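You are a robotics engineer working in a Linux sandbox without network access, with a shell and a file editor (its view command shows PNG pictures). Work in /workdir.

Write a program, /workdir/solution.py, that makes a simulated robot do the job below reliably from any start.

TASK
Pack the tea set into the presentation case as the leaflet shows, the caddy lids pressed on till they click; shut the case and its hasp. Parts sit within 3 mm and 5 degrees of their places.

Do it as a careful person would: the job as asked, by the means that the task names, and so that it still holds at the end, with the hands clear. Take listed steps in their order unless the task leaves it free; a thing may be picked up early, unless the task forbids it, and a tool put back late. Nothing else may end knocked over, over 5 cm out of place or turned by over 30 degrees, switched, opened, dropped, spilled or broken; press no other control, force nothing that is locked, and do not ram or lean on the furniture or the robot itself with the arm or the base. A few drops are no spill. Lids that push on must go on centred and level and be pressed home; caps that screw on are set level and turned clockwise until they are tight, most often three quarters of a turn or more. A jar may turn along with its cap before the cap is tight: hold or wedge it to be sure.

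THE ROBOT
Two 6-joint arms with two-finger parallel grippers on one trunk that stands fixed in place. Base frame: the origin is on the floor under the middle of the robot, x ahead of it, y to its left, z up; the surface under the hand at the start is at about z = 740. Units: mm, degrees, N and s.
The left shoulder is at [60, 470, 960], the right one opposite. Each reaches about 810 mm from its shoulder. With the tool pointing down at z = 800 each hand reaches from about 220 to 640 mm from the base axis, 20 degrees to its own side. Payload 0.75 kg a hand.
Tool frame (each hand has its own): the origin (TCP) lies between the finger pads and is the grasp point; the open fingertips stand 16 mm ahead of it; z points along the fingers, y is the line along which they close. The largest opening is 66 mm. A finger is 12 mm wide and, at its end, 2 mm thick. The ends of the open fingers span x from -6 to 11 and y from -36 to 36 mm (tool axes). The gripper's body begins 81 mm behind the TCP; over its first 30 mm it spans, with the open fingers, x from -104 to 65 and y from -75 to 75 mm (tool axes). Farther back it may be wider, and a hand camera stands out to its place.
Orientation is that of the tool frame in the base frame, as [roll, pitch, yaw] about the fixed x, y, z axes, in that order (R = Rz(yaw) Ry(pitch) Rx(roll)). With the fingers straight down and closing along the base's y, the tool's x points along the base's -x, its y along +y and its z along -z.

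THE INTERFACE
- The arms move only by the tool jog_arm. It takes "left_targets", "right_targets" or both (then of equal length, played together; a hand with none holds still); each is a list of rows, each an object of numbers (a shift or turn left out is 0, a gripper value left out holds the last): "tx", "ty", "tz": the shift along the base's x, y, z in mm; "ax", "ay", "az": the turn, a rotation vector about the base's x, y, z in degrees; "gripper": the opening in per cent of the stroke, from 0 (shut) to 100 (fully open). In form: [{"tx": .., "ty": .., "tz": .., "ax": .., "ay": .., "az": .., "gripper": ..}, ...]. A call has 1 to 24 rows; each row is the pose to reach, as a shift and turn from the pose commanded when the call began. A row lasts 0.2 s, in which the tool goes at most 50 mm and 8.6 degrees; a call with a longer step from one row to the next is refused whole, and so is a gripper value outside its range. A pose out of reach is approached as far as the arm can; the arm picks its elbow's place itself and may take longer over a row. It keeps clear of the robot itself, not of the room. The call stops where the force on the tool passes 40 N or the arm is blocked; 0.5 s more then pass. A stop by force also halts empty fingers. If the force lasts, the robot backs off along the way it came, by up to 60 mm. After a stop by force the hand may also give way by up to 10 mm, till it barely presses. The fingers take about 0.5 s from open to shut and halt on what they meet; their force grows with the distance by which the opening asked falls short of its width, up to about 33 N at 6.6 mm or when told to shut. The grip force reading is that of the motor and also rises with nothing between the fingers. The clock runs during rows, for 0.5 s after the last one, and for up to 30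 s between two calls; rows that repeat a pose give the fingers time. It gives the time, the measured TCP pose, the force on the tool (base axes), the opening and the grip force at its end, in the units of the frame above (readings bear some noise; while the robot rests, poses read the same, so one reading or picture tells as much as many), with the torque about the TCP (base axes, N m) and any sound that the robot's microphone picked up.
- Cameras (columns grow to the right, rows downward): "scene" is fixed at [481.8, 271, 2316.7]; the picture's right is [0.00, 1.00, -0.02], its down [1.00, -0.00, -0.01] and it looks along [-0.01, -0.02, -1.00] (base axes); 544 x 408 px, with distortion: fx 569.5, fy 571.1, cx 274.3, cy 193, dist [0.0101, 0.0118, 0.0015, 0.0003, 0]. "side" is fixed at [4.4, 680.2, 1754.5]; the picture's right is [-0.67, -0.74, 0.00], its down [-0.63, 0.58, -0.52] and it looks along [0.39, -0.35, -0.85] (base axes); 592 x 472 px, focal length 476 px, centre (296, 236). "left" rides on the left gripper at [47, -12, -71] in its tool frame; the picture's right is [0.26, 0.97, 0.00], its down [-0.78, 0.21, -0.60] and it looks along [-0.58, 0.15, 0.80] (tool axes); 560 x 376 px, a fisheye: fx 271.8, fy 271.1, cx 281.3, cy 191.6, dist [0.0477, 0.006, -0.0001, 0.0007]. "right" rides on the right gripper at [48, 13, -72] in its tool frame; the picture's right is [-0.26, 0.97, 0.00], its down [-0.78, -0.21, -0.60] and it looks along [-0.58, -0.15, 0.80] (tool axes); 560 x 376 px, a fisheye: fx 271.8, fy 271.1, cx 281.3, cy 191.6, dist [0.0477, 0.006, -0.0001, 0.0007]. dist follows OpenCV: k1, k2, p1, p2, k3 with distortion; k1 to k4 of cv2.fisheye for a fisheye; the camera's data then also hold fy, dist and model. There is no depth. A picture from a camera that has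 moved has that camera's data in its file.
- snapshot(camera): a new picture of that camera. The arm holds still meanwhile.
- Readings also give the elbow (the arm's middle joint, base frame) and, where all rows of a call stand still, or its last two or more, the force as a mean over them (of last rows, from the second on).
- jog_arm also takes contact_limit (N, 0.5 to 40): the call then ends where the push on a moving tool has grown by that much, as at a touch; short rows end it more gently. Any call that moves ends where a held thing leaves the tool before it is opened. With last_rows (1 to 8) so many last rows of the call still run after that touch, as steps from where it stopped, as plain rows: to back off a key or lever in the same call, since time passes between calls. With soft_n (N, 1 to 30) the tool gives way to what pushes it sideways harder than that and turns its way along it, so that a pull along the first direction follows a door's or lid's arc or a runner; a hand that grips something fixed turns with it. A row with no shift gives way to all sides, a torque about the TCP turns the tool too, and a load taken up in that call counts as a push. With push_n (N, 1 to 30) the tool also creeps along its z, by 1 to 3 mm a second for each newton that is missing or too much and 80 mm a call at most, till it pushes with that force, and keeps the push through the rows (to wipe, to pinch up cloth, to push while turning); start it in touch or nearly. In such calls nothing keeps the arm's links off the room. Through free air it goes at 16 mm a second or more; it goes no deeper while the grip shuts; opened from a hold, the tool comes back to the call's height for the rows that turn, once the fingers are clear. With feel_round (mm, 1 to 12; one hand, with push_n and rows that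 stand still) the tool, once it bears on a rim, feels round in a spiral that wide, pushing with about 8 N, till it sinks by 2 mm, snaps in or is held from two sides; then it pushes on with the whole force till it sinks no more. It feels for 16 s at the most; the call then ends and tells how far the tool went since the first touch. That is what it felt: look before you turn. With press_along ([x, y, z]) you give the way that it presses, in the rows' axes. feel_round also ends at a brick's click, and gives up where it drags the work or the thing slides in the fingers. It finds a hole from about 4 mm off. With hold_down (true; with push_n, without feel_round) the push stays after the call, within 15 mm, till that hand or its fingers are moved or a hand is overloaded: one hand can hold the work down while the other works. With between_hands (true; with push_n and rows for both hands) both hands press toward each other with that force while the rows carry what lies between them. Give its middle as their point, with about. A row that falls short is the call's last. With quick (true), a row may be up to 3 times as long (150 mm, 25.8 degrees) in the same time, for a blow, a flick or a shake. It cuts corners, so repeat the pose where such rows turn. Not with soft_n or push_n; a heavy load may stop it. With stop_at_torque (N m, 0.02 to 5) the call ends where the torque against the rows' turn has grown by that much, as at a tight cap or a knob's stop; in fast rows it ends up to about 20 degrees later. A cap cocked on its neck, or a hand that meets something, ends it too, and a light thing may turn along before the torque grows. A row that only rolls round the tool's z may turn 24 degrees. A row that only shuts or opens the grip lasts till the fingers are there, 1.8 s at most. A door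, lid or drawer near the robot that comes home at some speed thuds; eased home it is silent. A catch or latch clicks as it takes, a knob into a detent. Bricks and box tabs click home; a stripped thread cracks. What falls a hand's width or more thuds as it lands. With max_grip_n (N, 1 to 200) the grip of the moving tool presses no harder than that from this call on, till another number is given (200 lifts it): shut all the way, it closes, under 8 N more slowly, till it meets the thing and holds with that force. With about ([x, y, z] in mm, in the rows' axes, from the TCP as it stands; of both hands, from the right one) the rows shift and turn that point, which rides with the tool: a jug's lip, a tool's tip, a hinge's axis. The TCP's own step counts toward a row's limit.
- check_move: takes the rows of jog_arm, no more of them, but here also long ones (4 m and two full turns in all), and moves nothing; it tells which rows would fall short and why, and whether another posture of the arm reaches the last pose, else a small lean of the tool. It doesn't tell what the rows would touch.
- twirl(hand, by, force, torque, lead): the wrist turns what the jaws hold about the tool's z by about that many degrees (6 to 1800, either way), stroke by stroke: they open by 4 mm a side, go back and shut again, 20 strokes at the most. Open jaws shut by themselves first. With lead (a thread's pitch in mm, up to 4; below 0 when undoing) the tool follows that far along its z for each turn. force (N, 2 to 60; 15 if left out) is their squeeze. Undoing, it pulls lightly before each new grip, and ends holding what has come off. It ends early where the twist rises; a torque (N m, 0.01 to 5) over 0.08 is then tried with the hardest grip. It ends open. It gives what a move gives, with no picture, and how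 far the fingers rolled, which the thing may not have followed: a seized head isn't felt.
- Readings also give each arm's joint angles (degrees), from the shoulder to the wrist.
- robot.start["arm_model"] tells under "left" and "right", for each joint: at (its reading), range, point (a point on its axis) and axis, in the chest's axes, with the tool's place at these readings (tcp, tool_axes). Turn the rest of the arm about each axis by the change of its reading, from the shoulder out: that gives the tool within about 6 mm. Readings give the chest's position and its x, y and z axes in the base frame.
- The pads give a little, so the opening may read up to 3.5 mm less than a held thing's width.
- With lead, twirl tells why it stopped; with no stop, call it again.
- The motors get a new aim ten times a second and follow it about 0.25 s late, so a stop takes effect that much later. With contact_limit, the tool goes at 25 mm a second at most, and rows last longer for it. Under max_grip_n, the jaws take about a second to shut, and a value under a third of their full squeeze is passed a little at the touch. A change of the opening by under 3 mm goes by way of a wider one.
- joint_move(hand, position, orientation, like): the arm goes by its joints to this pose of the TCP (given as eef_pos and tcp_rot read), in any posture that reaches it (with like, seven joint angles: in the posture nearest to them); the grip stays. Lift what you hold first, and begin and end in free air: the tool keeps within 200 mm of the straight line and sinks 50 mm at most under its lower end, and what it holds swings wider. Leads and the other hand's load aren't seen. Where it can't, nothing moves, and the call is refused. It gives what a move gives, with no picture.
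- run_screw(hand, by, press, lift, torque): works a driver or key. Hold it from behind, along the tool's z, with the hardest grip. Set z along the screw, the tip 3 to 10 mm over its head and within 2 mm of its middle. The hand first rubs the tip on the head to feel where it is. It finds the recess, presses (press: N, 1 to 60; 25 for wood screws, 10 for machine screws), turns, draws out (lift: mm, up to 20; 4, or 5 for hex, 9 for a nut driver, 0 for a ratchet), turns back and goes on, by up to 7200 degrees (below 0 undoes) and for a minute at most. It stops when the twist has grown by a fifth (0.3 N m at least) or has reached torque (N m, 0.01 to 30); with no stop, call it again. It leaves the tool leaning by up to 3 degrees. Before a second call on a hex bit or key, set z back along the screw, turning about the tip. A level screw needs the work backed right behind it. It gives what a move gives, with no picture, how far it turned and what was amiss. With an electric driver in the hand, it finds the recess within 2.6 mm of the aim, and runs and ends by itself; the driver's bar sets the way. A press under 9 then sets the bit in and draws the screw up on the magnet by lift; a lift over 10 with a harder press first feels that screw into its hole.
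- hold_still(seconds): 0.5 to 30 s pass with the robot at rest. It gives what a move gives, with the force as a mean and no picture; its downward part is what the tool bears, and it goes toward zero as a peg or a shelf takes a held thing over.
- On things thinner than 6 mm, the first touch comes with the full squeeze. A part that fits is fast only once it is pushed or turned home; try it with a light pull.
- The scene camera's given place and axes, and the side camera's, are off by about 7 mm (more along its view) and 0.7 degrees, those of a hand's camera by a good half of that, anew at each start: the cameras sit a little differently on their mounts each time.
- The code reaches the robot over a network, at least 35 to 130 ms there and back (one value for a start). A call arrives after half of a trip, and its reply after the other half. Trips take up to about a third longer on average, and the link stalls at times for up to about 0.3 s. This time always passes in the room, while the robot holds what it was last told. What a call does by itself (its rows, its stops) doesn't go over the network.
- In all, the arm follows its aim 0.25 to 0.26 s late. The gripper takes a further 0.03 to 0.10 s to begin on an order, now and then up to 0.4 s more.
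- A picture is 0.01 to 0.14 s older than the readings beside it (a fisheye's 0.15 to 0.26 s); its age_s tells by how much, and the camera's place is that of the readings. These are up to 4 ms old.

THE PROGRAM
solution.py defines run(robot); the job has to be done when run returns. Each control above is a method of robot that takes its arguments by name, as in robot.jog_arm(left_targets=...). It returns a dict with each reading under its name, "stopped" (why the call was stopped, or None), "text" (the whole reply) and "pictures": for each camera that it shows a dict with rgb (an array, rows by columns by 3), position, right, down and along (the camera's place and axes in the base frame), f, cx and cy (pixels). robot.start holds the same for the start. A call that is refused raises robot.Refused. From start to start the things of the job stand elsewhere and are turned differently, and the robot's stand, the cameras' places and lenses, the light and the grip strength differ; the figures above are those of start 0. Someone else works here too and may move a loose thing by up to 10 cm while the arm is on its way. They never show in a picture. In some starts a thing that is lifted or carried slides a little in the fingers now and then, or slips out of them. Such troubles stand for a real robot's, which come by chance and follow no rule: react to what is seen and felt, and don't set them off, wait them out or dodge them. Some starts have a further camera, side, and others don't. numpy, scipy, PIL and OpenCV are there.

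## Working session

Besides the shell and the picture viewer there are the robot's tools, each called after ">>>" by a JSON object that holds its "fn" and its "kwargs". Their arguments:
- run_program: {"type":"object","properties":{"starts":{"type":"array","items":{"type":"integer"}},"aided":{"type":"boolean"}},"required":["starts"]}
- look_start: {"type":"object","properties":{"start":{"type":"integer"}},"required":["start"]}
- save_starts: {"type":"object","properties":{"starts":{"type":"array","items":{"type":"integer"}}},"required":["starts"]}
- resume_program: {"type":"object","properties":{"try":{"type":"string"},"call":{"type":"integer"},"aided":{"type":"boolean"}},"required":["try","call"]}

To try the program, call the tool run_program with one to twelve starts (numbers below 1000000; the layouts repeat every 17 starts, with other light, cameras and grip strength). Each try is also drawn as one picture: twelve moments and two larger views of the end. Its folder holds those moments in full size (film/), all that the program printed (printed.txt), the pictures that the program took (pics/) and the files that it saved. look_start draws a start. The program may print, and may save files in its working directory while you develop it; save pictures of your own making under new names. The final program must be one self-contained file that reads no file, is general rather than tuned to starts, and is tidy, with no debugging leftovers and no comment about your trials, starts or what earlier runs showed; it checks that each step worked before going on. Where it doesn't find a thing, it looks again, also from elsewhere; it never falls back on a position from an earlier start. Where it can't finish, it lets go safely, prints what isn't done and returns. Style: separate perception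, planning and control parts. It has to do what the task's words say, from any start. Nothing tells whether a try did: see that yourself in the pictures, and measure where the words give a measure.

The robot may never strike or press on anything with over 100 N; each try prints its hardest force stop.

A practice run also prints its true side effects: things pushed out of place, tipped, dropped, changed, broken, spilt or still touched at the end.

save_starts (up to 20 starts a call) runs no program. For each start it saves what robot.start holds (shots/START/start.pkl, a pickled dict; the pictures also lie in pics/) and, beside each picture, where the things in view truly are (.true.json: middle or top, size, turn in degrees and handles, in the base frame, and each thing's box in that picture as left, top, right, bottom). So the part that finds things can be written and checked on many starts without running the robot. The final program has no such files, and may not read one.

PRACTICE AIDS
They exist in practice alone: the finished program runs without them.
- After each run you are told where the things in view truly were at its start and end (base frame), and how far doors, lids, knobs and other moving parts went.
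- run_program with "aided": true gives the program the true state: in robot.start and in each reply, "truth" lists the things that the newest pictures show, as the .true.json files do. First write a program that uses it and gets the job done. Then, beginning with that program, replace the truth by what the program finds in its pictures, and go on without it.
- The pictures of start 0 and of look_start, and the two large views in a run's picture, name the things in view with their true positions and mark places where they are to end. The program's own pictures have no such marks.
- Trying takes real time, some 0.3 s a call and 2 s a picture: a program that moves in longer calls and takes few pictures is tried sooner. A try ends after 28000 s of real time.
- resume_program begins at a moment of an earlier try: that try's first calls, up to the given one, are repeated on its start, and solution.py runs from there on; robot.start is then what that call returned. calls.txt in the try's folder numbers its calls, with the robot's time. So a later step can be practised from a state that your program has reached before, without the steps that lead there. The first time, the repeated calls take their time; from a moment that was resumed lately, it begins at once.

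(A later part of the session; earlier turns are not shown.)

```bash
cd /workdir && cat exp/mk.py exp/js.py exp/jt.py exp/to.py exp/pic.py exp/nv.py; cat exp/mock.py
```

```text
from dev import *
from sol import *
RUNS={int(os.path.basename(r).split('start')[1]):os.path.basename(r) for r in glob.glob('/workdir/runs/01[123]_start*')}
def truth_of(run):
    d={}
    for n,k,o in calls_of(run,False):
        for t in o.get('truth') or []: d[(t['name'],tuple(t['centre']))]=t
    return list(d.values())
def load(i):
    D=pickle.load(open(f'/workdir/exp/sv{i}.pkl','rb'))
    for v in D['views']+[D['top']]:
        v.image=cv2.GaussianBlur(v.raw.astype(np.float32),(0,0),0.6)*np.float32(v.gains); v.labels=materials(v.image)
        h,w=v.hidden.shape; v.cluttered=grown(cv2.resize(np.uint8(~D['world'].in_work_area(v.on_level(np.mgrid[1.5:w:4,1.5:h:4].T,TABLE_Z))),(w,h)),3)
    return D
class Fake:
    def __init__(s,start): s.start=start
    def snapshot(s,**k): return s.o
if __name__=='__main__':
  for i in range(17):
    it=(c for c in calls_of(RUNS[i]) if c[0]!='note'); robot=Fake(next(it)[2]); rig=Rig(robot); views=[]
    rig.world.survey_from_above(rig.eyes.overhead(robot.start['pictures']['scene']))
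    for n,k,o in it:
        robot.o=o
        if n=='jog_arm': rig.arms['right_targets' in k].take(o)
        elif k['camera']=='scene': top=rig.eyes.find_landmarks()
        else: views.append(rig.eyes.look(rig.arms[k['camera']=='right']))
    a=[v.astray for v in views if v.astray]
    for v in views: rig.eyes.relocate(v)
    if a: print('astray',a)
    top.place(rig.calibration.mount('scene'))
    print(i,len(views),' '.join('%d/%d'%tuple(np.sum(list(v.support.values()),0)) if v.support else '-' for v in views))
    for v in views+[top]:
        v.gains=(v.image/np.maximum(cv2.GaussianBlur(v.raw.astype(np.float32),(0,0),0.6),1e-6))[200,280]; del v.image, v.labels
    pickle.dump(dict(world=rig.world,views=views,top=top,truth=truth_of(RUNS[i])),open(f'exp/sv{i}.pkl','wb'))
def rig_of(i):
    D=load(i); rig=Rig(Fake(next(calls_of(RUNS[i]))[2])); W=D['world']; rig.world=W; rig.calibration=W.calibration; rig.eyes.world=W; rig.eyes.calibration=W.calibration
    for a in rig.arms: a.calibration=W.calibration; a.angles=a.linkage.solve(rig.parking_pose(a))[0]
    S={s.name:s for s in TEA_SET}; W.parts=[Part(S[n],T,1.0) for n,T in pickle.load(open(f'/workdir/exp/parts{i}.pkl','rb'))]
    return rig,D
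def survey_of(run,upto):
    it=(c for c in calls_of(run) if c[0]!='note'); robot=Fake(next(it)[2]); rig=Rig(robot); views=[]
    rig.world.survey_from_above(rig.eyes.overhead(robot.start['pictures']['scene']))
    for i,(n,k,o) in enumerate(it):
        if i>=upto: break
        robot.o=o
        if n=='jog_arm': rig.arms['right_targets' in k].take(o)
        elif k['camera']=='scene': top=rig.eyes.find_landmarks()
        else: views.append(rig.eyes.look(rig.arms[k['camera']=='right']))
    for v in views: rig.eyes.relocate(v)
    return rig,views,top
import re,glob,sys,collections,numpy as np
D=collections.defaultdict(list); H=collections.defaultdict(list)
for f in sorted(glob.glob('runs/*/log.txt')):
    if f.split('/')[1]<sys.argv[1]: continue
    name=None
    for l in open(f):
        m=re.match(r'\s+(left|held|hover) #(\d+) (.*?) merit (\S+) d \[(.*?)\]',l)
        if m:
            name=m[3]; merit=float(m[4])
            if m[1]!='left': H[(name,m[1])].append([merit]+[float(x) for x in m[5].split()])
        m=re.match(r'\s+judged \[(.*?)\] tilt (\S+)',l)
        if m: D[name].append([float(x) for x in m[1].split()]+[float(m[2]),merit])
np.set_printoptions(precision=1,suppress=True,linewidth=220)
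for k,v in D.items():
    v=np.array(v); print(k,len(v),'lat',np.sort(np.hypot(v[:,0],v[:,1]))[-6:],'z',np.percentile(v[:,2],[0,25,50,75,90,100]),'tilt',np.sort(v[:,3])[-5:],'merit %.2f %.2f'%(v[:,4].min(),np.median(v[:,4])))
for k,v in sorted(H.items()):
    v=np.array(v); print(k,len(v),'merit %.2f %.2f'%(np.percentile(v[:,0],10),np.median(v[:,0])),'mean',v[:,1:4].mean(0),'sd',v[:,1:].std(0))
"jt.py RUNPREFIX.. -> judged offsets, per kind, and what came before"
import re,glob,sys,collections,numpy as np
np.set_printoptions(precision=1,suppress=True,linewidth=220)
D=collections.defaultdict(list)
vec=lambda s: np.array(s.split(),float)
for pre in sys.argv[1:]:
  for f in sorted(glob.glob('runs/%s*/log.txt'%pre)):
    prev=None
    for l in open(f):
        m=re.match(r' leg (.*?) (left|right) risk \S+ lean (\d+)',l)
        if m: place,lean=m[1],int(m[3]); low=None
        m=re.match(r'\s+(lowered|entered) \[(.*?)\]',l)
        if m: low=vec(m[2])
        m=re.match(r'\s+held .*\] tilt \S+ (\{.*\})',l)
        if m: sup=m[1]
        m=re.match(r'\s+left #(\d+) (.*?) merit (\S+) d \[(.*?)\]',l)
        if m: name=m[2]; n=m[1]
        m=re.match(r'\s+judged \[(.*?)\] tilt (\S+) turned (\S+) aside (\S+)',l)
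        if m and name and low is not None:
            d=vec(m[1]); D[name].append([np.hypot(*d[:2]),float(m[4]),np.hypot(*low[:2]),np.hypot(*(d-low)[:2])])
            if float(m[4])>2.0 or prev==place: print(f.split('/')[1],n,place,'again' if prev==place else '','lean',lean,'d',d,'aside',m[4],'tilt',m[2],'low',low,sup)
            prev=place; name=None
for k,v in D.items(): v=np.array(v); print('%-12s'%k,len(v),'rms case, aside, servo, vision',np.sqrt((v**2).mean(0)))
"to.py RUNPREFIX.. -> true offsets of the packed parts in the case's frame"
from mk import *
import glob, collections
NAMES={'teapot':'teapot','infuser':'infuser','teapot lid':'teapot lid','pitcher':'pitcher','tea sieve':'sieve','red caddy':'red caddy','green caddy':'green caddy','red caddy lid':'red lid','green caddy lid':'green lid','bamboo saucer':'saucer','flowered cup':'cup','bamboo scoop':'scoop'}
ALL=collections.defaultdict(list)
for pre in sys.argv[1:]:
  for f in sorted(glob.glob('runs/%s*/calls.pkl'%pre)):
    run=f.split('/')[1]; C=[c for c in calls_of(run,False) if c[0]!='note']
    obs=collections.defaultdict(list)
    case=[t for c in C for t in c[2].get('truth') or [] if t['name']=='presentation case'][-1]
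    for c in C:
        tr=c[2].get('truth') or []; cs=[t for t in tr if t['name']=='presentation case']
        if not cs: continue
        T=pose([*cs[0]['centre'][:2],740],turn_z(cs[0]['yaw']))@pose([0,3.3,0])
        for t in tr:
            if t['name'] in NAMES:
                p=apply(inverse(T),np.array(t['centre']))
                for pl in PLACES:
                    if pl.shape.name==NAMES[t['name']] and norm(p-apply(pl.T,pl.shape.middle))<9: obs[pl.name].append((cs[0],t,p))
    if len(obs)<10: continue
    # last sighting of each part, and a turn of the case's frame within its rounding
    P={k:v[-1] for k,v in obs.items()}; G={pl.name:apply(pl.T,pl.shape.middle) for pl in PLACES}
    same=[k for k in P if P[k][0]['yaw']==case['yaw']]
    a=min(np.arange(-.6,.61,.1),key=lambda a:sum(norm((turn_z(a)@P[k][2]-G[k])[:2])**2 for k in same))
    out=[]
    for k in G:
        if k in P:
            d=turn_z(a*(k in same))@P[k][2]-G[k]; ALL[k].append(d)
            if norm(d[:2])>2.2 or P[k][1]['tilt']>2: out.append('%s %.1f %s tilt %d'%(k,norm(d[:2]),np.round(d,1),P[k][1]['tilt']))
    print(run,len(P),'teapot turn',wrap(2*(P['teapot'][1]['yaw']-P['teapot'][0]['yaw']))/2,'scoop turn',wrap(2*(P['scoop'][1]['yaw']-P['scoop'][0]['yaw']))/2 if 'scoop' in P else None,out)
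for k,v in ALL.items(): v=np.array(v); print('%-12s'%k,len(v),'mean',np.round(v.mean(0),1),'sd',np.round(v.std(0),1),'max %.1f'%np.hypot(v[:,0],v[:,1]).max())
"pic.py run:n ... -> the pictures of those calls"
from dev import *
from mont import mont
ims=[]; cols=2; sc=1.0
for a in sys.argv[1:]:
    if a.startswith('c='): cols=int(a[2:]); continue
    if a.startswith('s='): sc=float(a[2:]); continue
    run,ns=a.split(':'); C=[c for c in calls_of(run,False) if c[0]!='note']
    for n in ns.split(','):
        for p in C[int(n)][2]['pictures'].values():
            im=np.ascontiguousarray(cv2.imdecode(np.frombuffer(p['rgb'],np.uint8),1)[...,::-1]); cv2.putText(im,run+':'+n,(2,12),0,.45,(0,255,255)); ims.append(im)
mont(ims,'v/a.png',cols,sc)
"views of a run's notes: nv.py run n1 n2 ... [full] [half=..]"
from mk import *
from mont import mont
S={s.name:s for s in TEA_SET}
def notes(run):
    pic=None; out=[]; start=None
    for name,kw,o in calls_of(run,False):
        if name=='start': start=o
        if name=='snapshot': pic=(kw['camera'],o['pictures'][kw['camera']]); tr=o.get('truth')
        if name=='note' and kw['kind']=='view': out.append(dict(kw,pic=pic[1],side=pic[0],truth=tr))
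    G={}
    for side in SIDES:
        p=start['pictures'].get(side) if start.get('pictures') else None
        G[side]=white_balance(dict(p,rgb=cv2.imdecode(np.frombuffer(p['rgb'],np.uint8),1))) if p and start['time_s']==0 else np.ones(3)
    for n in out: n['gains']=n.get('gains',G[n['side']])
    return out
def view_of(n):
    p=dict(n['pic'],rgb=cv2.imdecode(np.frombuffer(n['pic']['rgb'],np.uint8),1)); v=View(p,n['cam'],n['gains']); v.hidden=np.unpackbits(n['hidden']).reshape(376,560); return v
def agree(shape,T,v,half=45,n=300,label='',reach=3):
    p=apply(T,shape.middle); e=shape.outline(apply(inverse(T),v.eye)).placed(T); m=v.match(e,reach,v.hidden); P=e.point[m.visible]; miss=m.misses(v,P)
    im=crop(v,p,half,n,(),None); _,pr=gaze(None or vars(sys.modules['sol']),v,p,half,n)
    for u,f,d in zip(pr(P),m.found,miss): cv2.circle(im,(int(u[0]*4),int(u[1]*4)),5,(0,0,255) if not f else (0,255,0) if abs(d)<.9 else (255,100,0) if d>0 else (0,220,255),-1,cv2.LINE_AA,2)
    cv2.putText(im,label,(2,12),0,.45,(255,255,255)); return im
if __name__=='__main__':
    N={n['n']:n for n in notes(sys.argv[1])}; ims=[]; full='full' in sys.argv
    for a in sys.argv[2:]:
        if not a.isdigit(): continue
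        n=N[int(a)]; v=view_of(n); sh=S[n['shape']]; lab='%s %s %.2f'%(a,n['what'],n['merit'])
        if full:
            im=draw(v,[(apply(n['T'],sh.outline(apply(inverse(n['T']),v.eye)).point),(0,0,255))],1.0); cv2.putText(im,lab,(2,12),0,.45,(255,255,255)); ims.append(im)
        else: ims.append(agree(sh,n['T'],v,max(45,sh.span+8),label=lab))
    mont(ims,'v/a.png',3 if full else 5,1)
"planning-level dry run: perfect arms, perception stubbed"
import sys,types
from mk import *
import sol
G=vars(sol)
class Mock:
    class Refused(Exception): pass
    def __init__(s,rig,start):
        s.rig=rig; s.start=start; s.n=0; s.t=0; s.snaps=0
        s.T={a.side:a.linkage.tool(a.angles) for a in rig.arms}; s.gap={a.side:66. for a in rig.arms}; s.last=s.reply()
        for a in rig.arms: a.drive.command=s.T[a.side]; a.robot=s; a.drive.x[:]=0; a.drive.learn=lambda *a:None; a.drive.restart=lambda *a:None
        rig.robot=rig.eyes.robot=s
    def note(s,*a,**k): pass
    def reply(s):
        o=dict(stopped=None,text='',time_s=s.t)
        for k,T in s.T.items(): o.update({k+'_eef_pos':T[:3,3].copy(),k+'_tcp_rot':Rotation.from_matrix(T[:3,:3]).as_euler('xyz',degrees=True),k+'_finger_gap':s.gap[k],k+'_force':[0,0,0],k+'_finger_force':0.})
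        s.last=o; return o
    def jog_arm(s,**k):
        s.n+=1
        for side in SIDES:
            rows=k.get(side+'_targets')
            if rows:
                assert len(rows)<=24; s.t+=.2*len(rows)+.5; r=rows[-1]; s.T[side]=moved(s.T[side],np.array([r.get(x,0) for x in ROW_KEYS]))
                if 'gripper' in r:
                    s.gap0=s.gap[side]; s.gap[side]=r['gripper']*.66
                    if r['gripper']==0 and 'max_grip_n' in k:
                        arm=s.rig.arms[side=='right']; p=min(s.rig.world.parts,key=lambda p:norm(p.middle-arm.pose[:3,3]))
                        s.gap[side]=26 if s.rig.world.lid_touched else p.shape.width-1 if k['max_grip_n']<100 else s.gap0-14
        o=s.reply()
        o['heard']='snap' if s.n%2==0 else None
        return o
    def hold_still(s,**k): return s.reply()
    def snapshot(s,camera):
        s.n+=1; s.snaps+=1; p=dict(s.start['pictures'][camera])
        if camera!='scene':
            C=s.T[camera]@s.rig.calibration.base[camera]; p.update(position=C[:3,3],right=C[:3,0],down=C[:3,1],along=C[:3,2])
        return dict(s.reply(),pictures={camera:p})
DEEP='deep' in sys.argv
def stub(name,f):
    orig=G[name]
    def g(*a,**k):
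        if DEEP: orig(*a,**k)
        return f(*a,**k)
    G[name]=g
stub('see_again',lambda w,v,p,*a,**k:Part(p.shape,w.dropped(p.shape,pose(p.T[:3,3],turn_onto(p.T[:3,2],UP)@p.T[:3,:3])) if 1<p.tilt<22 and getattr(p,'touched',0) else p.T,.9))
stub('see_packed',lambda w,v,p,*a,**k:Part(p.shape,p.T,.9))
def _ih(v,tool,shape,hold): return Part(shape,tool@hold,.9)
stub('see_in_hand',_ih)
_carry=Arm.carry
def carry(s,p,h):
    if p: p.touched=1
    _carry(s,p,h)
Arm.carry=carry
def locate(s,v): v.support={}; v.astray=[]; v.anchor=s.world.case
Eyes.locate=locate
VERB='v' in sys.argv
G['say']=lambda *a:print(*a) if VERB or not str(a[0]).startswith('  ') else None
G['dev_trouble']=lambda e:(print('!!',e),isinstance(e,Trouble) or __import__('traceback').print_exc())
G['dev_view']=G['checkpoint']=G['dev_note']=G['dev_snap']=lambda *a,**k:None
def _hasp(w,v):
    w.looks=getattr(w,'looks',0)+1; return (5,np.zeros(3)) if w.looks<3 else (90,np.zeros(3))
G['see_hasp']=_hasp
def mock_rig(i):
    rig,D=rig_of(i); return rig,Mock(rig,next(calls_of(RUNS[i]))[2])

def stock(s): raise SystemExit('stock wanted: '+str([x.name for x in s.world.missing()]))
Rig.take_stock=stock
def bearings(s):
    for a in s.arms: s.park(a)
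Rig.get_bearings=bearings
def mock_job(i):
    rig,m=mock_rig(i); rig.world.unknown=[]; rig.world.lid_touched=rig.world.hasp_shut=False; job=Job.__new__(Job); job.rig=rig; job.world=rig.world; job.handler=Handler(rig); job.inspected=False; return job,m
if __name__=='__main__':
    for i in [int(a) for a in sys.argv[1:] if a.isdigit()]:
        job,m=mock_job(i); t0=time.process_time(); print('=====',i,job.world.case[:2,3],job.world.middle[:2])
        if 'haul' in sys.argv: G['PLACES']=[]
        try: job.work()
        except (Trouble,SystemExit) as e: print('FAILED',e)
        print('calls',m.n,'cpu %.0f'%(time.process_time()-t0),flush=True)
```

```bash
cd /workdir && grep -n "leg cup 1" runs/038_start49/log.txt | head -2; awk '/leg red lid/{f=1} f' runs/038_start49/log.txt | cut -c1-170 | head -130
```

```text
324: leg cup 1 left risk 0.16 lean 0 tilt 0 final
341: leg cup 1 left risk 0.17 lean 2 tilt 2 final
 leg red lid left risk 0.27 lean 10 tilt 0 final
   hover #356 red lid merit 0.81 d [-0.5 -0.   0.5  0.  -0.   0.3] tilt 0.0 {'l': '21/22'} 
   hover #358 red lid merit 0.81 d [-0.   0.   0.2  0.  -0.   0. ] tilt 0.0 {'l': '22/23'} 
   reached [-0.2  0.7  0.3]
   grip [-0.1  0.6  0.4] gap 41.4 width 42.62900763358778
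   put risk 0.10
   held #365 red lid merit 0.82 d [-0.2 -0.5  0.7  0.1 -0.3  0. ] tilt 0.2 {'c': '57/63', 'r': '10/11'} 
   held #367 red lid merit 0.79 d [-0.  -0.  -0.1 -0.5  0.1  0. ] tilt 0.8 {'c': '49/53', 'r': '6/7'} 
   way [-0.4 -0.9  0. ] [8.1 7.9]
   above [-1.1  1.4 -3.1] stop 0.0
   entered [1.1 1.3 6.2] entry 12.5 turn [-0.1 -0.3  0. ]
   pressed 1.0 [1.  0.9 2. ] [-12.    9.4   3.7] False
   call 375 jog_arm {'heard': 'snap'}
   pressed 8.0 [1.8 0.7 0.7] [ 4.7 -4.3 13.6] True
   left #379 red lid merit 0.79 d [ 0.5 -0.4  1.2  1.2 -0.4  0. ] tilt 1.2 {'c': '78/83', 'r': '25/36'} 
== checkpoint 379 packing the green lid t 634.6 cpu 68
 leg green lid left risk 0.32 lean 10 tilt 0 final
   hover #382 green lid merit 0.85 d [-0.2 -0.3  0.5  0.  -0.  -1.4] tilt 0.0 {'l': '38/39'} 
   hover #384 green lid merit 0.85 d [-0.3 -0.5  0.5  0.   0.  -1.4] tilt 0.0 {'l': '23/25'} 
   reached [-0.3  0.6 -0.2]
   grip [0.4 0.8 2.7] gap 41.6 width 42.62900763358778
   put risk 0.08
   held #391 green lid merit 0.80 d [ 0.6 -0.9  2.2 -0.9 -1.  -0.1] tilt 1.4 {'c': '42/49', 'r': '15/18'} 
   held #393 green lid merit 0.82 d [-0.1  0.1  0.1  0.1 -0.2 -0. ] tilt 0.3 {'c': '40/48', 'r': '6/7'} 
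   way [ 0.5 -0.9  0. ] [    8.9 -1000.9]
   above [-0.1  0.1  0.9] stop 0.0
   entered [ 1.2 -0.6  8.4] entry 12.5 turn [-0.3 -0.2 -0.1]
   call 397 jog_arm {'heard': 'snap'}
   pressed 1.0 [ 1.4 -0.1  0.7] [ 7.  -5.   7.8] True
   left #401 green lid merit 0.71 d [ 1.1 -1.5  1.7 -0.4  0.2 -0. ] tilt 0.5 {'c': '54/58', 'r': '33/52'} 
== checkpoint 401 packing the saucer 1 t 671.2 cpu 70
 leg saucer 1 left risk 0.18 lean 0 tilt 0 final
   hover #403 saucer merit 0.82 d [ 0.1  0.1  0.3 -0.   0.  -0. ] tilt 0.0 {'c': '20/24', 'l': '69/70'} 
   hover #405 saucer merit 0.85 d [-0.1 -0.2 -0.1  0.   0.  -0. ] tilt 0.0 {'c': '6/9', 'l': '53/54'} 
   reached [-0.2  0.6  0.1]
   grip [-0.3  0.6  0.1] gap 53.6 width 56.07121212121213
   put risk 0.06
   held #411 saucer merit 0.87 d [-0.3  0.   0.7  0.2  1.4  0. ] tilt 1.3 {'c': '45/50', 'l': '15/16'} 
   held #413 saucer merit 0.88 d [-0.  -0.   0.  -0.1  0.   0. ] tilt 0.1 {'c': '35/40', 'l': '13/14'} 
   way [ 0.9 -0.3  0. ] [9. 7.]
   above [ 0.3  0.7 -0.5] stop 1.8
   entered [0.3 0.7 1.8] entry 8.0 turn [ 0.  -0.1 -0. ]
   left #419 saucer merit 0.75 d [ 1.1  0.6 -0.   0.1  0.8 -0. ] tilt 0.8 {'c': '69/75', 'l': '11/22'} 
   judged [ 1.2  0.6 -0. ] tilt 0.8 turned 0.0 aside 1.3 raised 0.3 astride 0.0
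== checkpoint 419 packing the saucer 2 t 697.6 cpu 71
 leg saucer 2 left risk 0.25 lean 0 tilt 0 final
   hover #421 saucer merit 0.83 d [-0.2  0.   0.1  0.   0.  -0. ] tilt 0.0 {'c': '35/59', 'r': '43/48'} 
   hover #423 saucer merit 0.82 d [-0.1 -0.4 -0.3  0.   0.   1.6] tilt 0.0 {'c': '9/29', 'r': '33/34'} 
   reached [-0.1  0.1  2. ]
   grip [0.5 0.3 4. ] gap 53.7 width 56.07121212121213
   put risk 0.06
   held #431 saucer merit 0.86 d [-0.6  0.1 -0.7  0.2  1.9  0. ] tilt 1.7 {'c': '61/66', 'l': '6/7'} 
   held #433 saucer merit 0.89 d [ 0.  -0.  -0.   0.1 -0.  -0. ] tilt 0.1 {'c': '53/59', 'l': '5/6'} 
   way [ 0.9 -0.4  0. ] [9. 7.]
   above [ 0.4  0.1 -0.1] stop 0.0
   entered [0.7 0.3 2. ] entry 8.0 turn [-0.2 -0.3  0.2]
   lowered [0.8 0.5 1. ] aim 0.0
   left #440 saucer merit 0.75 d [ 0.9  0.3 -0.  -0.4  1.5 -0. ] tilt 1.5 {'c': '80/87', 'l': '16/17'} 
   judged [ 1.1  0.3 -0. ] tilt 1.5 turned 0.0 aside 1.2 raised 0.7 astride 0.0
== checkpoint 440 packing the saucer 3 t 727.7 cpu 72
 leg saucer 3 right risk 0.97 lean 30 tilt 0 [402.8 -11.8 748. ]
   hover #444 saucer merit 0.78 d [ 0.7  0.1 -0.4 -0.   0.  -0.1] tilt 0.0 {'r': '23/24'} 
   hover #446 saucer merit 0.80 d [-0.1 -0.1  0.3 -0.   0.  -0.1] tilt 0.0 {'r': '13/14'} 
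   reached [-0.5 -1.  -0.9]
   grip [-1.6 -0.9 -0.7] gap 54.6 width 56.07121212121213
   put risk 0.15
   held #452 saucer merit 0.79 d [-0.8 -0.2  1.2  0.3  0.3 -0.2] tilt 0.6 {'c': '16/31', 'r': '29/30'} 
   above [-1.5  0.2  0.3] stop 0.0
   lowered [-0.9  0.8  1.7] aim 0.0
   left #457 saucer merit 0.74 d [-0.9  1.4 -0.2 -0.   0.  -0. ] tilt 0.0 {'c': '38/61', 'r': '48/50'} 
== checkpoint 457 packing the saucer 3 t 755.6 cpu 74
 leg saucer 3 left risk 0.29 lean 0 tilt 0 final
   hover #461 saucer merit 0.84 d [ 0. -0. -0.  0.  0. -0.] tilt 0.0 {'c': '33/59', 'r': '58/59'} 
   hover #463 saucer merit 0.84 d [ 0.2  0.5 -0.3  0.   0.   0.1] tilt 0.0 {'c': '10/32', 'r': '43/44'} ['case']
   reached [ 0.2  0.7 -1.4]
   grip [ 0.1  2.2 -2. ] gap 55.3 width 56.07121212121213
   put risk 0.12
   held #469 saucer merit 0.84 d [-1.4 -1.1  1.5 -1.4  1.5  0. ] tilt 2.1 {'c': '49/59', 'l': '13/15'} 
   held #471 saucer merit 0.87 d [-0.  -0.1  0.1 -0.2  0.2  0. ] tilt 0.4 {'c': '36/49', 'l': '15/16'} 
   way [ 0.8  0.6 -0. ] [8.3 7.7]
   above [0.2 0.7 0.3] stop 4.8
   entered [1.3 0.9 5. ] entry 8.0 turn [-0.  -0.1  0.1]
   left #477 saucer merit 0.76 d [ 0.6  0.7 -0.6 -2.3  0.8 -0. ] tilt 2.4 {'c': '58/64', 'l': '25/29', 'r': '11/13'} 
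   judged [ 0.7  1.  -0.6] tilt 2.4 turned 0.0 aside 1.3 raised 0.6 astride 0.0
== checkpoint 477 packing the saucer 4 t 790.4 cpu 76
 leg saucer 4 left risk 0.18 lean 0 tilt 0 final
   hover #479 saucer merit 0.88 d [ 1.1  0.3  0.3 -0.   0.  -0.3] tilt 0.0 {'l': '10/11'} 
   hover #481 saucer merit 0.88 d [-0.3 -0.1  0.5 -0.   0.   0.8] tilt 0.0 {'l': '6/7'} 
   reached [-0.3  0.1  0.5]
   grip [-0.8 -0.2  0.4] gap 55.0 width 56.07121212121213
   put risk 0.06
   held #488 saucer merit 0.84 d [-1.   0.7  0.6  1.   1.3 -0. ] tilt 1.9 {'c': '34/39', 'r': '27/43'} 
   held #490 saucer merit 0.86 d [-0.1  0.   0.2  0.1  0.2 -0. ] tilt 0.1 {'c': '31/36', 'r': '24/39'} 
   way [ 0.8 -0.6  0. ] [9. 7.]
   above [ 0.1  0.2 -0.3] stop 1.4
   entered [ 0.6 -1.2  1.6] entry 8.0 turn [ 0.1 -0.1 -0.2]
   left #495 saucer merit 0.77 d [1.3 0.2 0.6 0.7 1.  0. ] tilt 1.2 {'c': '46/52', 'r': '50/63'} 
   judged [1.4 0.1 0.6] tilt 1.2 turned 0.0 aside 1.4 raised 1.1 astride 0.0
== checkpoint 495 packing the cup 1 t 821.0 cpu 78
 leg cup 1 left risk 0.16 lean 0 tilt 0 final
   hover #497 cup merit 0.79 d [ 0.1 -0.3  0.5 -0.   0.  -0.4] tilt 0.0 {'c': '31/41', 'r': '53/58'} 
   hover #499 cup merit 0.78 d [ 0.9 -0.  -0.  -0.   0.   0. ] tilt 0.0 {'c': '22/30', 'r': '47/51'} 
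   reached [ 0.5 -0.1 -0.2]
   grip [ 0.6  2.3 -1.6] gap 47.6 width 49.6
   put risk 0.06
   held #505 cup merit 0.68 d [-0.4  0.3 -1.2 -0.2  0.9  0.1] tilt 1.1 {'c': '20/44', 'l': '15/23'} 
   held #507 cup merit 0.69 d [ 0.7 -0.1 -0.4 -0.4 -0.8 -0. ] tilt 0.8 {'c': '27/37', 'l': '19/20'} 
   above [-0.4  1.3  0.1] stop 0.0
   entered [ 1.9 -1.2  5.2] entry 9.0 turn [-0.1 -0.4  0.1]
   lowered [ 2.2 -1.2  4.9] aim 0.0
   centred [ 1.2 -0.7  4.8]
   lowered [ 2.2 -0.9  4.4] aim 0.0
   lowered [ 3.5 -1.4  2.3] aim -3.5
   left #521 cup merit 0.47 d [-6.2 -1.5  4.9 -2.3 -0.7  0. ] tilt 2.4 {'c': '48/62', 'l': '32/39'} 
   judged [-5.8 -0.5  4.9] tilt 2.4 turned 0.0 aside 5.8 raised 5.4 astride 7.1
== checkpoint 521 packing the cup 1 t 861.8 cpu 84
 leg cup 1 left risk 0.17 lean 2 tilt 2 final
   hover #523 cup merit 0.44 d [-1.7 -1.9  0.9 -4.   0.9 -0.2] tilt 6.3 {'c': '77/85', 'l': '19/24'} 
!! trouble: the cup is not where it was 
   case seen [(28432, 100.0)]
   call 535 jog_arm {'stopped': 'stopped in row 11 (left hand): the force on the tool passed its limit at 40 N (the readings are from after the stop); the commanded pose 
!! trouble: the left arm was held up on its way 
   case seen [(29056, 100.0)]
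== checkpoint 538 packing the cup 1 t 888.1 cpu 89
 leg cup 1 right risk 1.54 lean 45 tilt 0 [378.5 -12.1 748. ]
   hover #541 cup merit 0.73 d [-0.5 -0.6  0.6 -0.   0.   0. ] tilt 0.0 {'r': '28/29'} 
   hover #543 cup merit 0.70 d [-0.1 -0.3  0.2  0.  -0.   0. ] tilt 0.0 {'r': '26/27'} 
   reached [1.1 1.2 0.6]
   grip [1.5 1.  2.5] gap 48.9 width 49.6
   put risk 0.33
```

```bash
cd /workdir && cat src/e_shapes.py
```

```text
# ======================================================================
# Shapes: the case, the boards and the hand
# ======================================================================

TABLE_Z, TABLE_NEAR = 740.0, 210.0  # the table's height; how far its near edge lies before the middle of the boards
BOARD_HALF, BOARD_THICK = vec(165.0, 130.0), 8.0

# The case's frame lies on the table under its middle: x from the teapot to the caddies, y toward the hinge.
CASE_HALF, CASE_INNER, CASE_TOP, INSERT_TOP = vec(163.0, 103.0), vec(155.8, 95.8), 44.0, 39.8
WELLS = {'teapot': (-89.0, 51.8, 31.6, 31.0), 'pitcher': (12.2, 51.8, 27.5, 28.0),
         'red caddy': (73.2, 51.8, 22.2, 28.0), 'green caddy': (125.3, 51.8, 22.2, 28.0),
         'saucer 1': (-111.0, -25.3, 29.4, 8.0), 'saucer 2': (-37.0, -25.3, 29.4, 8.0),
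         'saucer 3': (37.0, -25.3, 29.4, 8.0), 'saucer 4': (111.0, -25.3, 29.4, 8.0)}
TEAPOT_SLOT, TEAPOT_SLOT_HALF = (-149.0, -33.0), 8.3
SCOOP_SLOT, SCOOP_SLOT_DEPTH = (-92.0, -63.0), 7.5
HINGE, LID_OPEN, LID_DEPTH, LID_HOLLOW = vec(0.0, 106.0, 45.0), 100.0, 45.0, 35.0
HASP_HINGE, HASP_LENGTH, HASP_HALF = vec(0.0, -105.5, 61.5), 40.0, 13.0


def box_points(low, high, steps=1):
    """Corners of a box, with further points along its edges."""
    t = np.linspace(0, 1, steps + 1)
    grid = np.stack(np.meshgrid(t, t, t, indexing='ij'), -1).reshape(-1, 3)
    return low + grid[np.sum((grid == 0) | (grid == 1), 1) >= 2] * (np.asarray(high) - low)


def box_distance(points, low, high):
    d = np.maximum(low - points, points - high)
    return np.linalg.norm(np.maximum(d, 0.0), axis=-1) + np.minimum(d.max(-1), 0.0)


def crosses_box(T, box, eyes, points, margin=0.0):
    """For each eye and point, whether the line between them runs through the box."""
    a, b = apply(inverse(T), eyes)[..., None, :], apply(inverse(T), points)
    d = b - a + 1e-9
    first, second = (box[0] - margin - a) / d, (box[1] + margin - a) / d
    enter, leave = np.minimum(first, second).max(-1), np.maximum(first, second).min(-1)
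    return (enter < leave) & (leave > 0) & (enter < 1)


CASE_BOX = (vec(-CASE_HALF[0], -CASE_HALF[1], 0.0), vec(*CASE_HALF, CASE_TOP))
LID_BOX = (vec(-CASE_HALF[0], -CASE_HALF[1], CASE_TOP), vec(*CASE_HALF, CASE_TOP + LID_DEPTH))
HASP_PLATE = HASP_HINGE + np.array([(x, y, 0.0) for x, y in (
    (-HASP_HALF, 2.0), (HASP_HALF, 2.0), (HASP_HALF, -HASP_LENGTH), (-HASP_HALF, -HASP_LENGTH))])
HASP_BOX = (HASP_HINGE - vec(HASP_HALF, HASP_LENGTH, 5.0), HASP_HINGE + vec(HASP_HALF, 0.0, 3.0))


def case_distance(points):
    hollow = box_distance(points, vec(*-CASE_INNER, INSERT_TOP), vec(*CASE_INNER, 200.0))
    return np.maximum(box_distance(points, *CASE_BOX), -hollow)


def lid_distance(points):
    hollow = box_distance(points, vec(*-CASE_INNER, -200.0), vec(*CASE_INNER, CASE_TOP + LID_HOLLOW))
    return np.minimum(np.maximum(box_distance(points, *LID_BOX), -hollow), box_distance(points, *HASP_BOX))


def board_distance(points):
    return box_distance(points, vec(*-BOARD_HALF, -20.0), vec(*BOARD_HALF, BOARD_THICK))


def lid_pose(angle):
    """Takes points of the shut lid, in the case's frame, to their places with the lid open by that angle."""
    return turned_about(pose(), HINGE, turn([-angle, 0.0, 0.0]))


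def hasp_pose(lid_angle, angle):
    """The same for points of the hasp, which sticks out at an angle of 0 and is shut at 90."""
    return lid_pose(lid_angle) @ turned_about(pose(), HASP_HINGE, turn([angle, 0.0, 0.0]))


def case_outline(eye):
    """The edges of the case's lower half that show from the eye."""
    pieces = []

    def line(a, b, outward, change, count):
        pieces.append(Edges.line(a, b, outward, change, count))

    for axis in (0, 1):
        for sign in (1, -1):
            n = np.eye(3)[axis] * sign
            half = np.eye(3)[1 - axis] * (CASE_INNER[1 - axis] - 6)
            inner, outer = n * CASE_INNER[axis], n * CASE_HALF[axis]
            lining = inner + UP * (INSERT_TOP if eye @ n < CASE_INNER[axis] else CASE_TOP)
            line(lining - half, lining + half, n, -YELLOWER, 24)
            if axis == 0 or sign < 0:
                outline = outer + UP * (CASE_TOP if eye @ n < CASE_HALF[axis] else 0.0)
                line(outline - half, outline + half, n, -BLUER, 24)
    for name, (x, y, radius, depth) in WELLS.items():
        centre = vec(x, y, INSERT_TOP)
        rim = Edges.circle(centre, radius, BRIGHTER, 28)
        whole = (np.abs(rim.outward[:, 1]) > 0.35) | (name != 'teapot')
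        facing = np.sum((eye - rim.point) * rim.outward, 1) < 0
        pieces.append(rim[whole & (facing | (depth > 12))])
    y = WELLS['teapot'][1]
    for x, inward in zip(TEAPOT_SLOT, (1, -1)):
        line(vec(x, y - 5, INSERT_TOP), vec(x, y + 5, INSERT_TOP), vec(-inward, 0, 0), BRIGHTER, 3)
        for sign in (1, -1):
            a = vec(x + 2 * inward, y + sign * TEAPOT_SLOT_HALF, INSERT_TOP)
            line(a, a + vec(20 * inward, 0, 0), vec(0, sign, 0), BRIGHTER, 4)
    return Edges.join(pieces)


def slab_outline(eye, half_size, height, change):
    pieces = []
    for axis in (0, 1):
        for sign in (1, -1):
            n = np.eye(3)[axis] * sign
            half = np.eye(3)[1 - axis] * (half_size[1 - axis] - 4)
            middle = n * half_size[axis] + UP * (height if eye @ n < half_size[axis] else 0.0)
            pieces.append(Edges.line(middle - half, middle + half, n, change, 30))
    return Edges.join(pieces)


def shut_case_outline(eye):
    return slab_outline(eye, CASE_HALF, CASE_TOP + LID_DEPTH, -BLUER)


def board_outline(eye):
    return slab_outline(eye, BOARD_HALF, BOARD_THICK, -YELLOWER)


# Corners of a finger as its camera sees it, in tool axes, with y counted outward from the pad's face.
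FINGER_FAR_TIP, FINGER_NEAR_TIP, FINGER_OUTER_TIP = vec(-1.2, 0.05, 15.9), vec(6.1, 0.1, 15.9), vec(8.6, 2.35, 15.9)
FINGER_FAR_ROOT, FINGER_OUTER_ROOT = vec(-19.3, 5.0, -35.0), vec(14.8, 15.0, -14.0)
FINGER_SILHOUETTE = np.array([FINGER_FAR_TIP, FINGER_NEAR_TIP, FINGER_OUTER_TIP, (16.0, 17.5, -20.0),
                              (16.0, 34.0, -24.0), (20.0, 42.0, -36.0), (20.0, 60.0, -70.0),
                              (0.0, 60.0, -110.0), (-40.0, 0.0, -110.0), (-30.0, 2.0, -62.0), FINGER_FAR_ROOT])

# Sections of a finger (z, least and most x, inner and outer y), and boxes of the hand's body.
FINGER_SECTIONS = np.array([(16, -1.2, 8.6, 0, 2.4), (8, -4.5, 10, 0.3, 5), (0, -7.5, 11, 0.5, 8), (-10, -12, 13.5, 1, 12),
                            (-21, -17.5, 16, 2, 16), (-33, -24, 19, 3, 20), (-46, -31, 22, 4, 25), (-64, -23, 17, 4, 25)])
HAND_BOXES = [((-22, -77, -97), (18, 77, -74), 7), ((-120, -24, -138), (-66, 24, -95), 2),
              ((18, -25, -90), (60, 25, -70), 2), ((-45, -25, -135), (12, 25, -97), 1)]
HAND_BOUNDS = (-125, -80, -240), (65, 80, 20)
PAD_X = 3.0


def on_finger(points, sign, gap):
    return points * vec(1, sign, 1) + vec(0, sign * gap / 2, 0)


def finger_outline(gap):
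    pieces = []
    for sign in (1, -1):
        for a, b, begin, end, outward, count in (
                (FINGER_FAR_TIP, FINGER_FAR_ROOT, 0.08, 0.9, (-1, -sign, 0), 24),
                (FINGER_FAR_TIP, FINGER_NEAR_TIP, 0.15, 0.85, (0, -sign, 1), 8),
                (FINGER_OUTER_TIP, FINGER_OUTER_ROOT, 0.06, 1.2, (1, sign, 0), 20)):
            a, b = on_finger(a, sign, gap), on_finger(b, sign, gap)
            pieces.append(Edges.line(a + begin * (b - a), a + end * (b - a), outward, BRIGHTER, count))
    return Edges.join(pieces)


def hand_balls(gap):
    """Points on the hand with the room (mm) that each needs."""
    finger = np.array([(x, y, z, 0.06 * (16 - z)) for z, low, high, inner, outer in FINGER_SECTIONS
                       for x, y in ((low, inner), (high, inner), (low, outer), (high, outer))])
    balls = [np.c_[on_finger(finger[:, :3], sign, gap), finger[:, 3]] for sign in (1, -1)]
    for low, high, steps in HAND_BOXES:
        balls.append([(x, y, z, 7.0) for x in np.linspace(low[0], high[0], 2 + (steps == 2))
                      for y in np.linspace(low[1], high[1], steps + 1) for z in (low[2], high[2])])
    return np.vstack(balls + [[(-8, 0, -150, 48), (0, 0, -200, 48)]])
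```

```bash
cd /workdir && cat dev.py | head -60; cat py; cat sol.py | head; cat ed.py
```

```text
import sys,glob,json,pickle,os
def load_src(*names):
    g={}
    for n in names or sorted(glob.glob('/workdir/src/*.py')):
        exec(compile(open(n).read(),n,'exec'),g)
    return g
def shot(i): return pickle.load(open(f'/workdir/shots/{i}/start.pkl','rb'))
def shot_truth(i):
    d={}
    for f in glob.glob(f'/workdir/shots/{i}/pics/*.true.json'):
        for t in json.load(open(f))['things']: d[(t['name'],tuple(t['centre']))]=t
    return list(d.values())
import numpy as np, cv2
np.set_printoptions(suppress=True,precision=2,linewidth=200)
def log_of(run): return pickle.load(open(f'/workdir/runs/{run}/log.pkl','rb'))
def ortho(g,pic,T,F,xr,yr,z,s=3):
    xs=np.arange(xr[0],xr[1],1/s); ys=np.arange(yr[1],yr[0],-1/s)
    X,Y=np.meshgrid(xs,ys); P=np.stack([X,Y,0*X+z],-1)
    uv=g['Lens'](pic).project(g['apply'](g['inverse'](T)@F,P)).astype(np.float32)
    return cv2.remap(np.ascontiguousarray(pic['rgb'][...,::-1]),uv[...,0],uv[...,1],cv2.INTER_CUBIC)
def grid(im,xr,yr,s,step=20,col=(255,255,255)):
    o=im.copy()
    for x in range(int(np.ceil(xr[0]/step))*step,int(xr[1]),step):
        u=int(round((x-xr[0])*s)); cv2.line(o,(u,0),(u,o.shape[0]),col,1); cv2.putText(im,str(x),(u+1,10),0,0.35,(0,255,255))
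    for y in range(int(np.ceil(yr[0]/step))*step,int(yr[1]),step):
        v=int(round((yr[1]-y)*s)); cv2.line(o,(0,v),(o.shape[1],v),col,1); cv2.putText(im,str(y),(1,v-1),0,0.35,(0,255,255))
    return cv2.addWeighted(im,0.8,o,0.2,0)
PAL=np.array([[0,0,0],[70,100,60],[200,200,200],[120,170,220],[0,220,255],[0,120,140],[30,70,160],[60,0,255],[0,90,255],[0,255,0],[0,150,90],[160,30,30],[255,150,60]],np.uint8)
def cal_of(g,run):
    D=pickle.load(open(f'/workdir/exp/cal_{run}.pkl','rb'))
    for r in D['views']:
        r['view']=g['View'](r['pic'],r['T'],r['G']); r['view'].hidden=r['hidden']
    return D
def gaze(g,v,p,half,n=240,up=(0,0,1)):
    "pinhole crop looking at p; returns image and projector"
    z=g['unit'](p-v.eye); x=np.cross(z,up); x=g['unit'](x if np.linalg.norm(x)>.05 else np.cross(z,[1,0,0])); y=np.cross(z,x); d=np.linalg.norm(p-v.eye)
    s=(np.arange(n)+.5)/n*2*half-half; P=p+s[None,:,None]*x+s[:,None,None]*y
    uv=v.project(P).astype(np.float32); im=cv2.remap(np.ascontiguousarray(v.raw[...,::-1]),uv[...,0],uv[...,1],cv2.INTER_CUBIC)
    def pr(Q):
        q=Q-v.eye; q=q*(d/(q@z))[...,None]; return np.stack([(q@x+half)/2/half*n-.5,(q@y+half)/2/half*n-.5],-1)
    return im,pr
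def calls_of(run,decode=True):
    f=open(run if '/' in run else f'/workdir/runs/{run}/calls.pkl','rb')
    while True:
        try: name,kw,o=pickle.load(f)
        except (EOFError,pickle.UnpicklingError): return
        if decode:
            for p in (o.get('pictures') or {}).values(): p['rgb']=cv2.imdecode(np.frombuffer(p['rgb'],np.uint8),1)
        yield name,kw,o
class Replay:
    class Refused(Exception): pass
    def __init__(s,run):
        s.it=(c for c in calls_of(run) if c[0]!='note'); s.start=next(s.it)[2]; s.n=0; s.last=s.start
    def note(s,*a,**k): pass
    def __getattr__(s,name):
        def call(**kw):
            n,k,o=next(s.it); s.n+=1; s.last=o
            assert n==name,(s.n,n,name)
            return o
        return call
#!/bin/bash
OMP_NUM_THREADS=1 OPENBLAS_NUM_THREADS=1 PYTHONPATH=/workdir:/workdir/exp:$PYTHONPATH exec python3 "$@"
import glob as _glob
for _n in sorted(_glob.glob('/workdir/src/*.py')):
    exec(compile(open(_n).read(), _n, 'exec'), globals())
def sub(f,a,b):
    f='/workdir/'+f; s=open(f).read(); assert s.count(a)==1,(f,a,s.count(a)); open(f,'w').write(s.replace(a,b))
def cut(f,a,b,new=''):
    "replace from marker a up to (not including) marker b (None: end of file)"
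    f='/workdir/'+f; s=open(f).read(); assert s.count(a)==1,(f,a,s.count(a)); i=s.index(a); j=len(s) if b is None else s.index(b,i+1); open(f,'w').write(s[:i]+new+s[j:])
def add(f,t): open('/workdir/'+f,'a').write(t)
```

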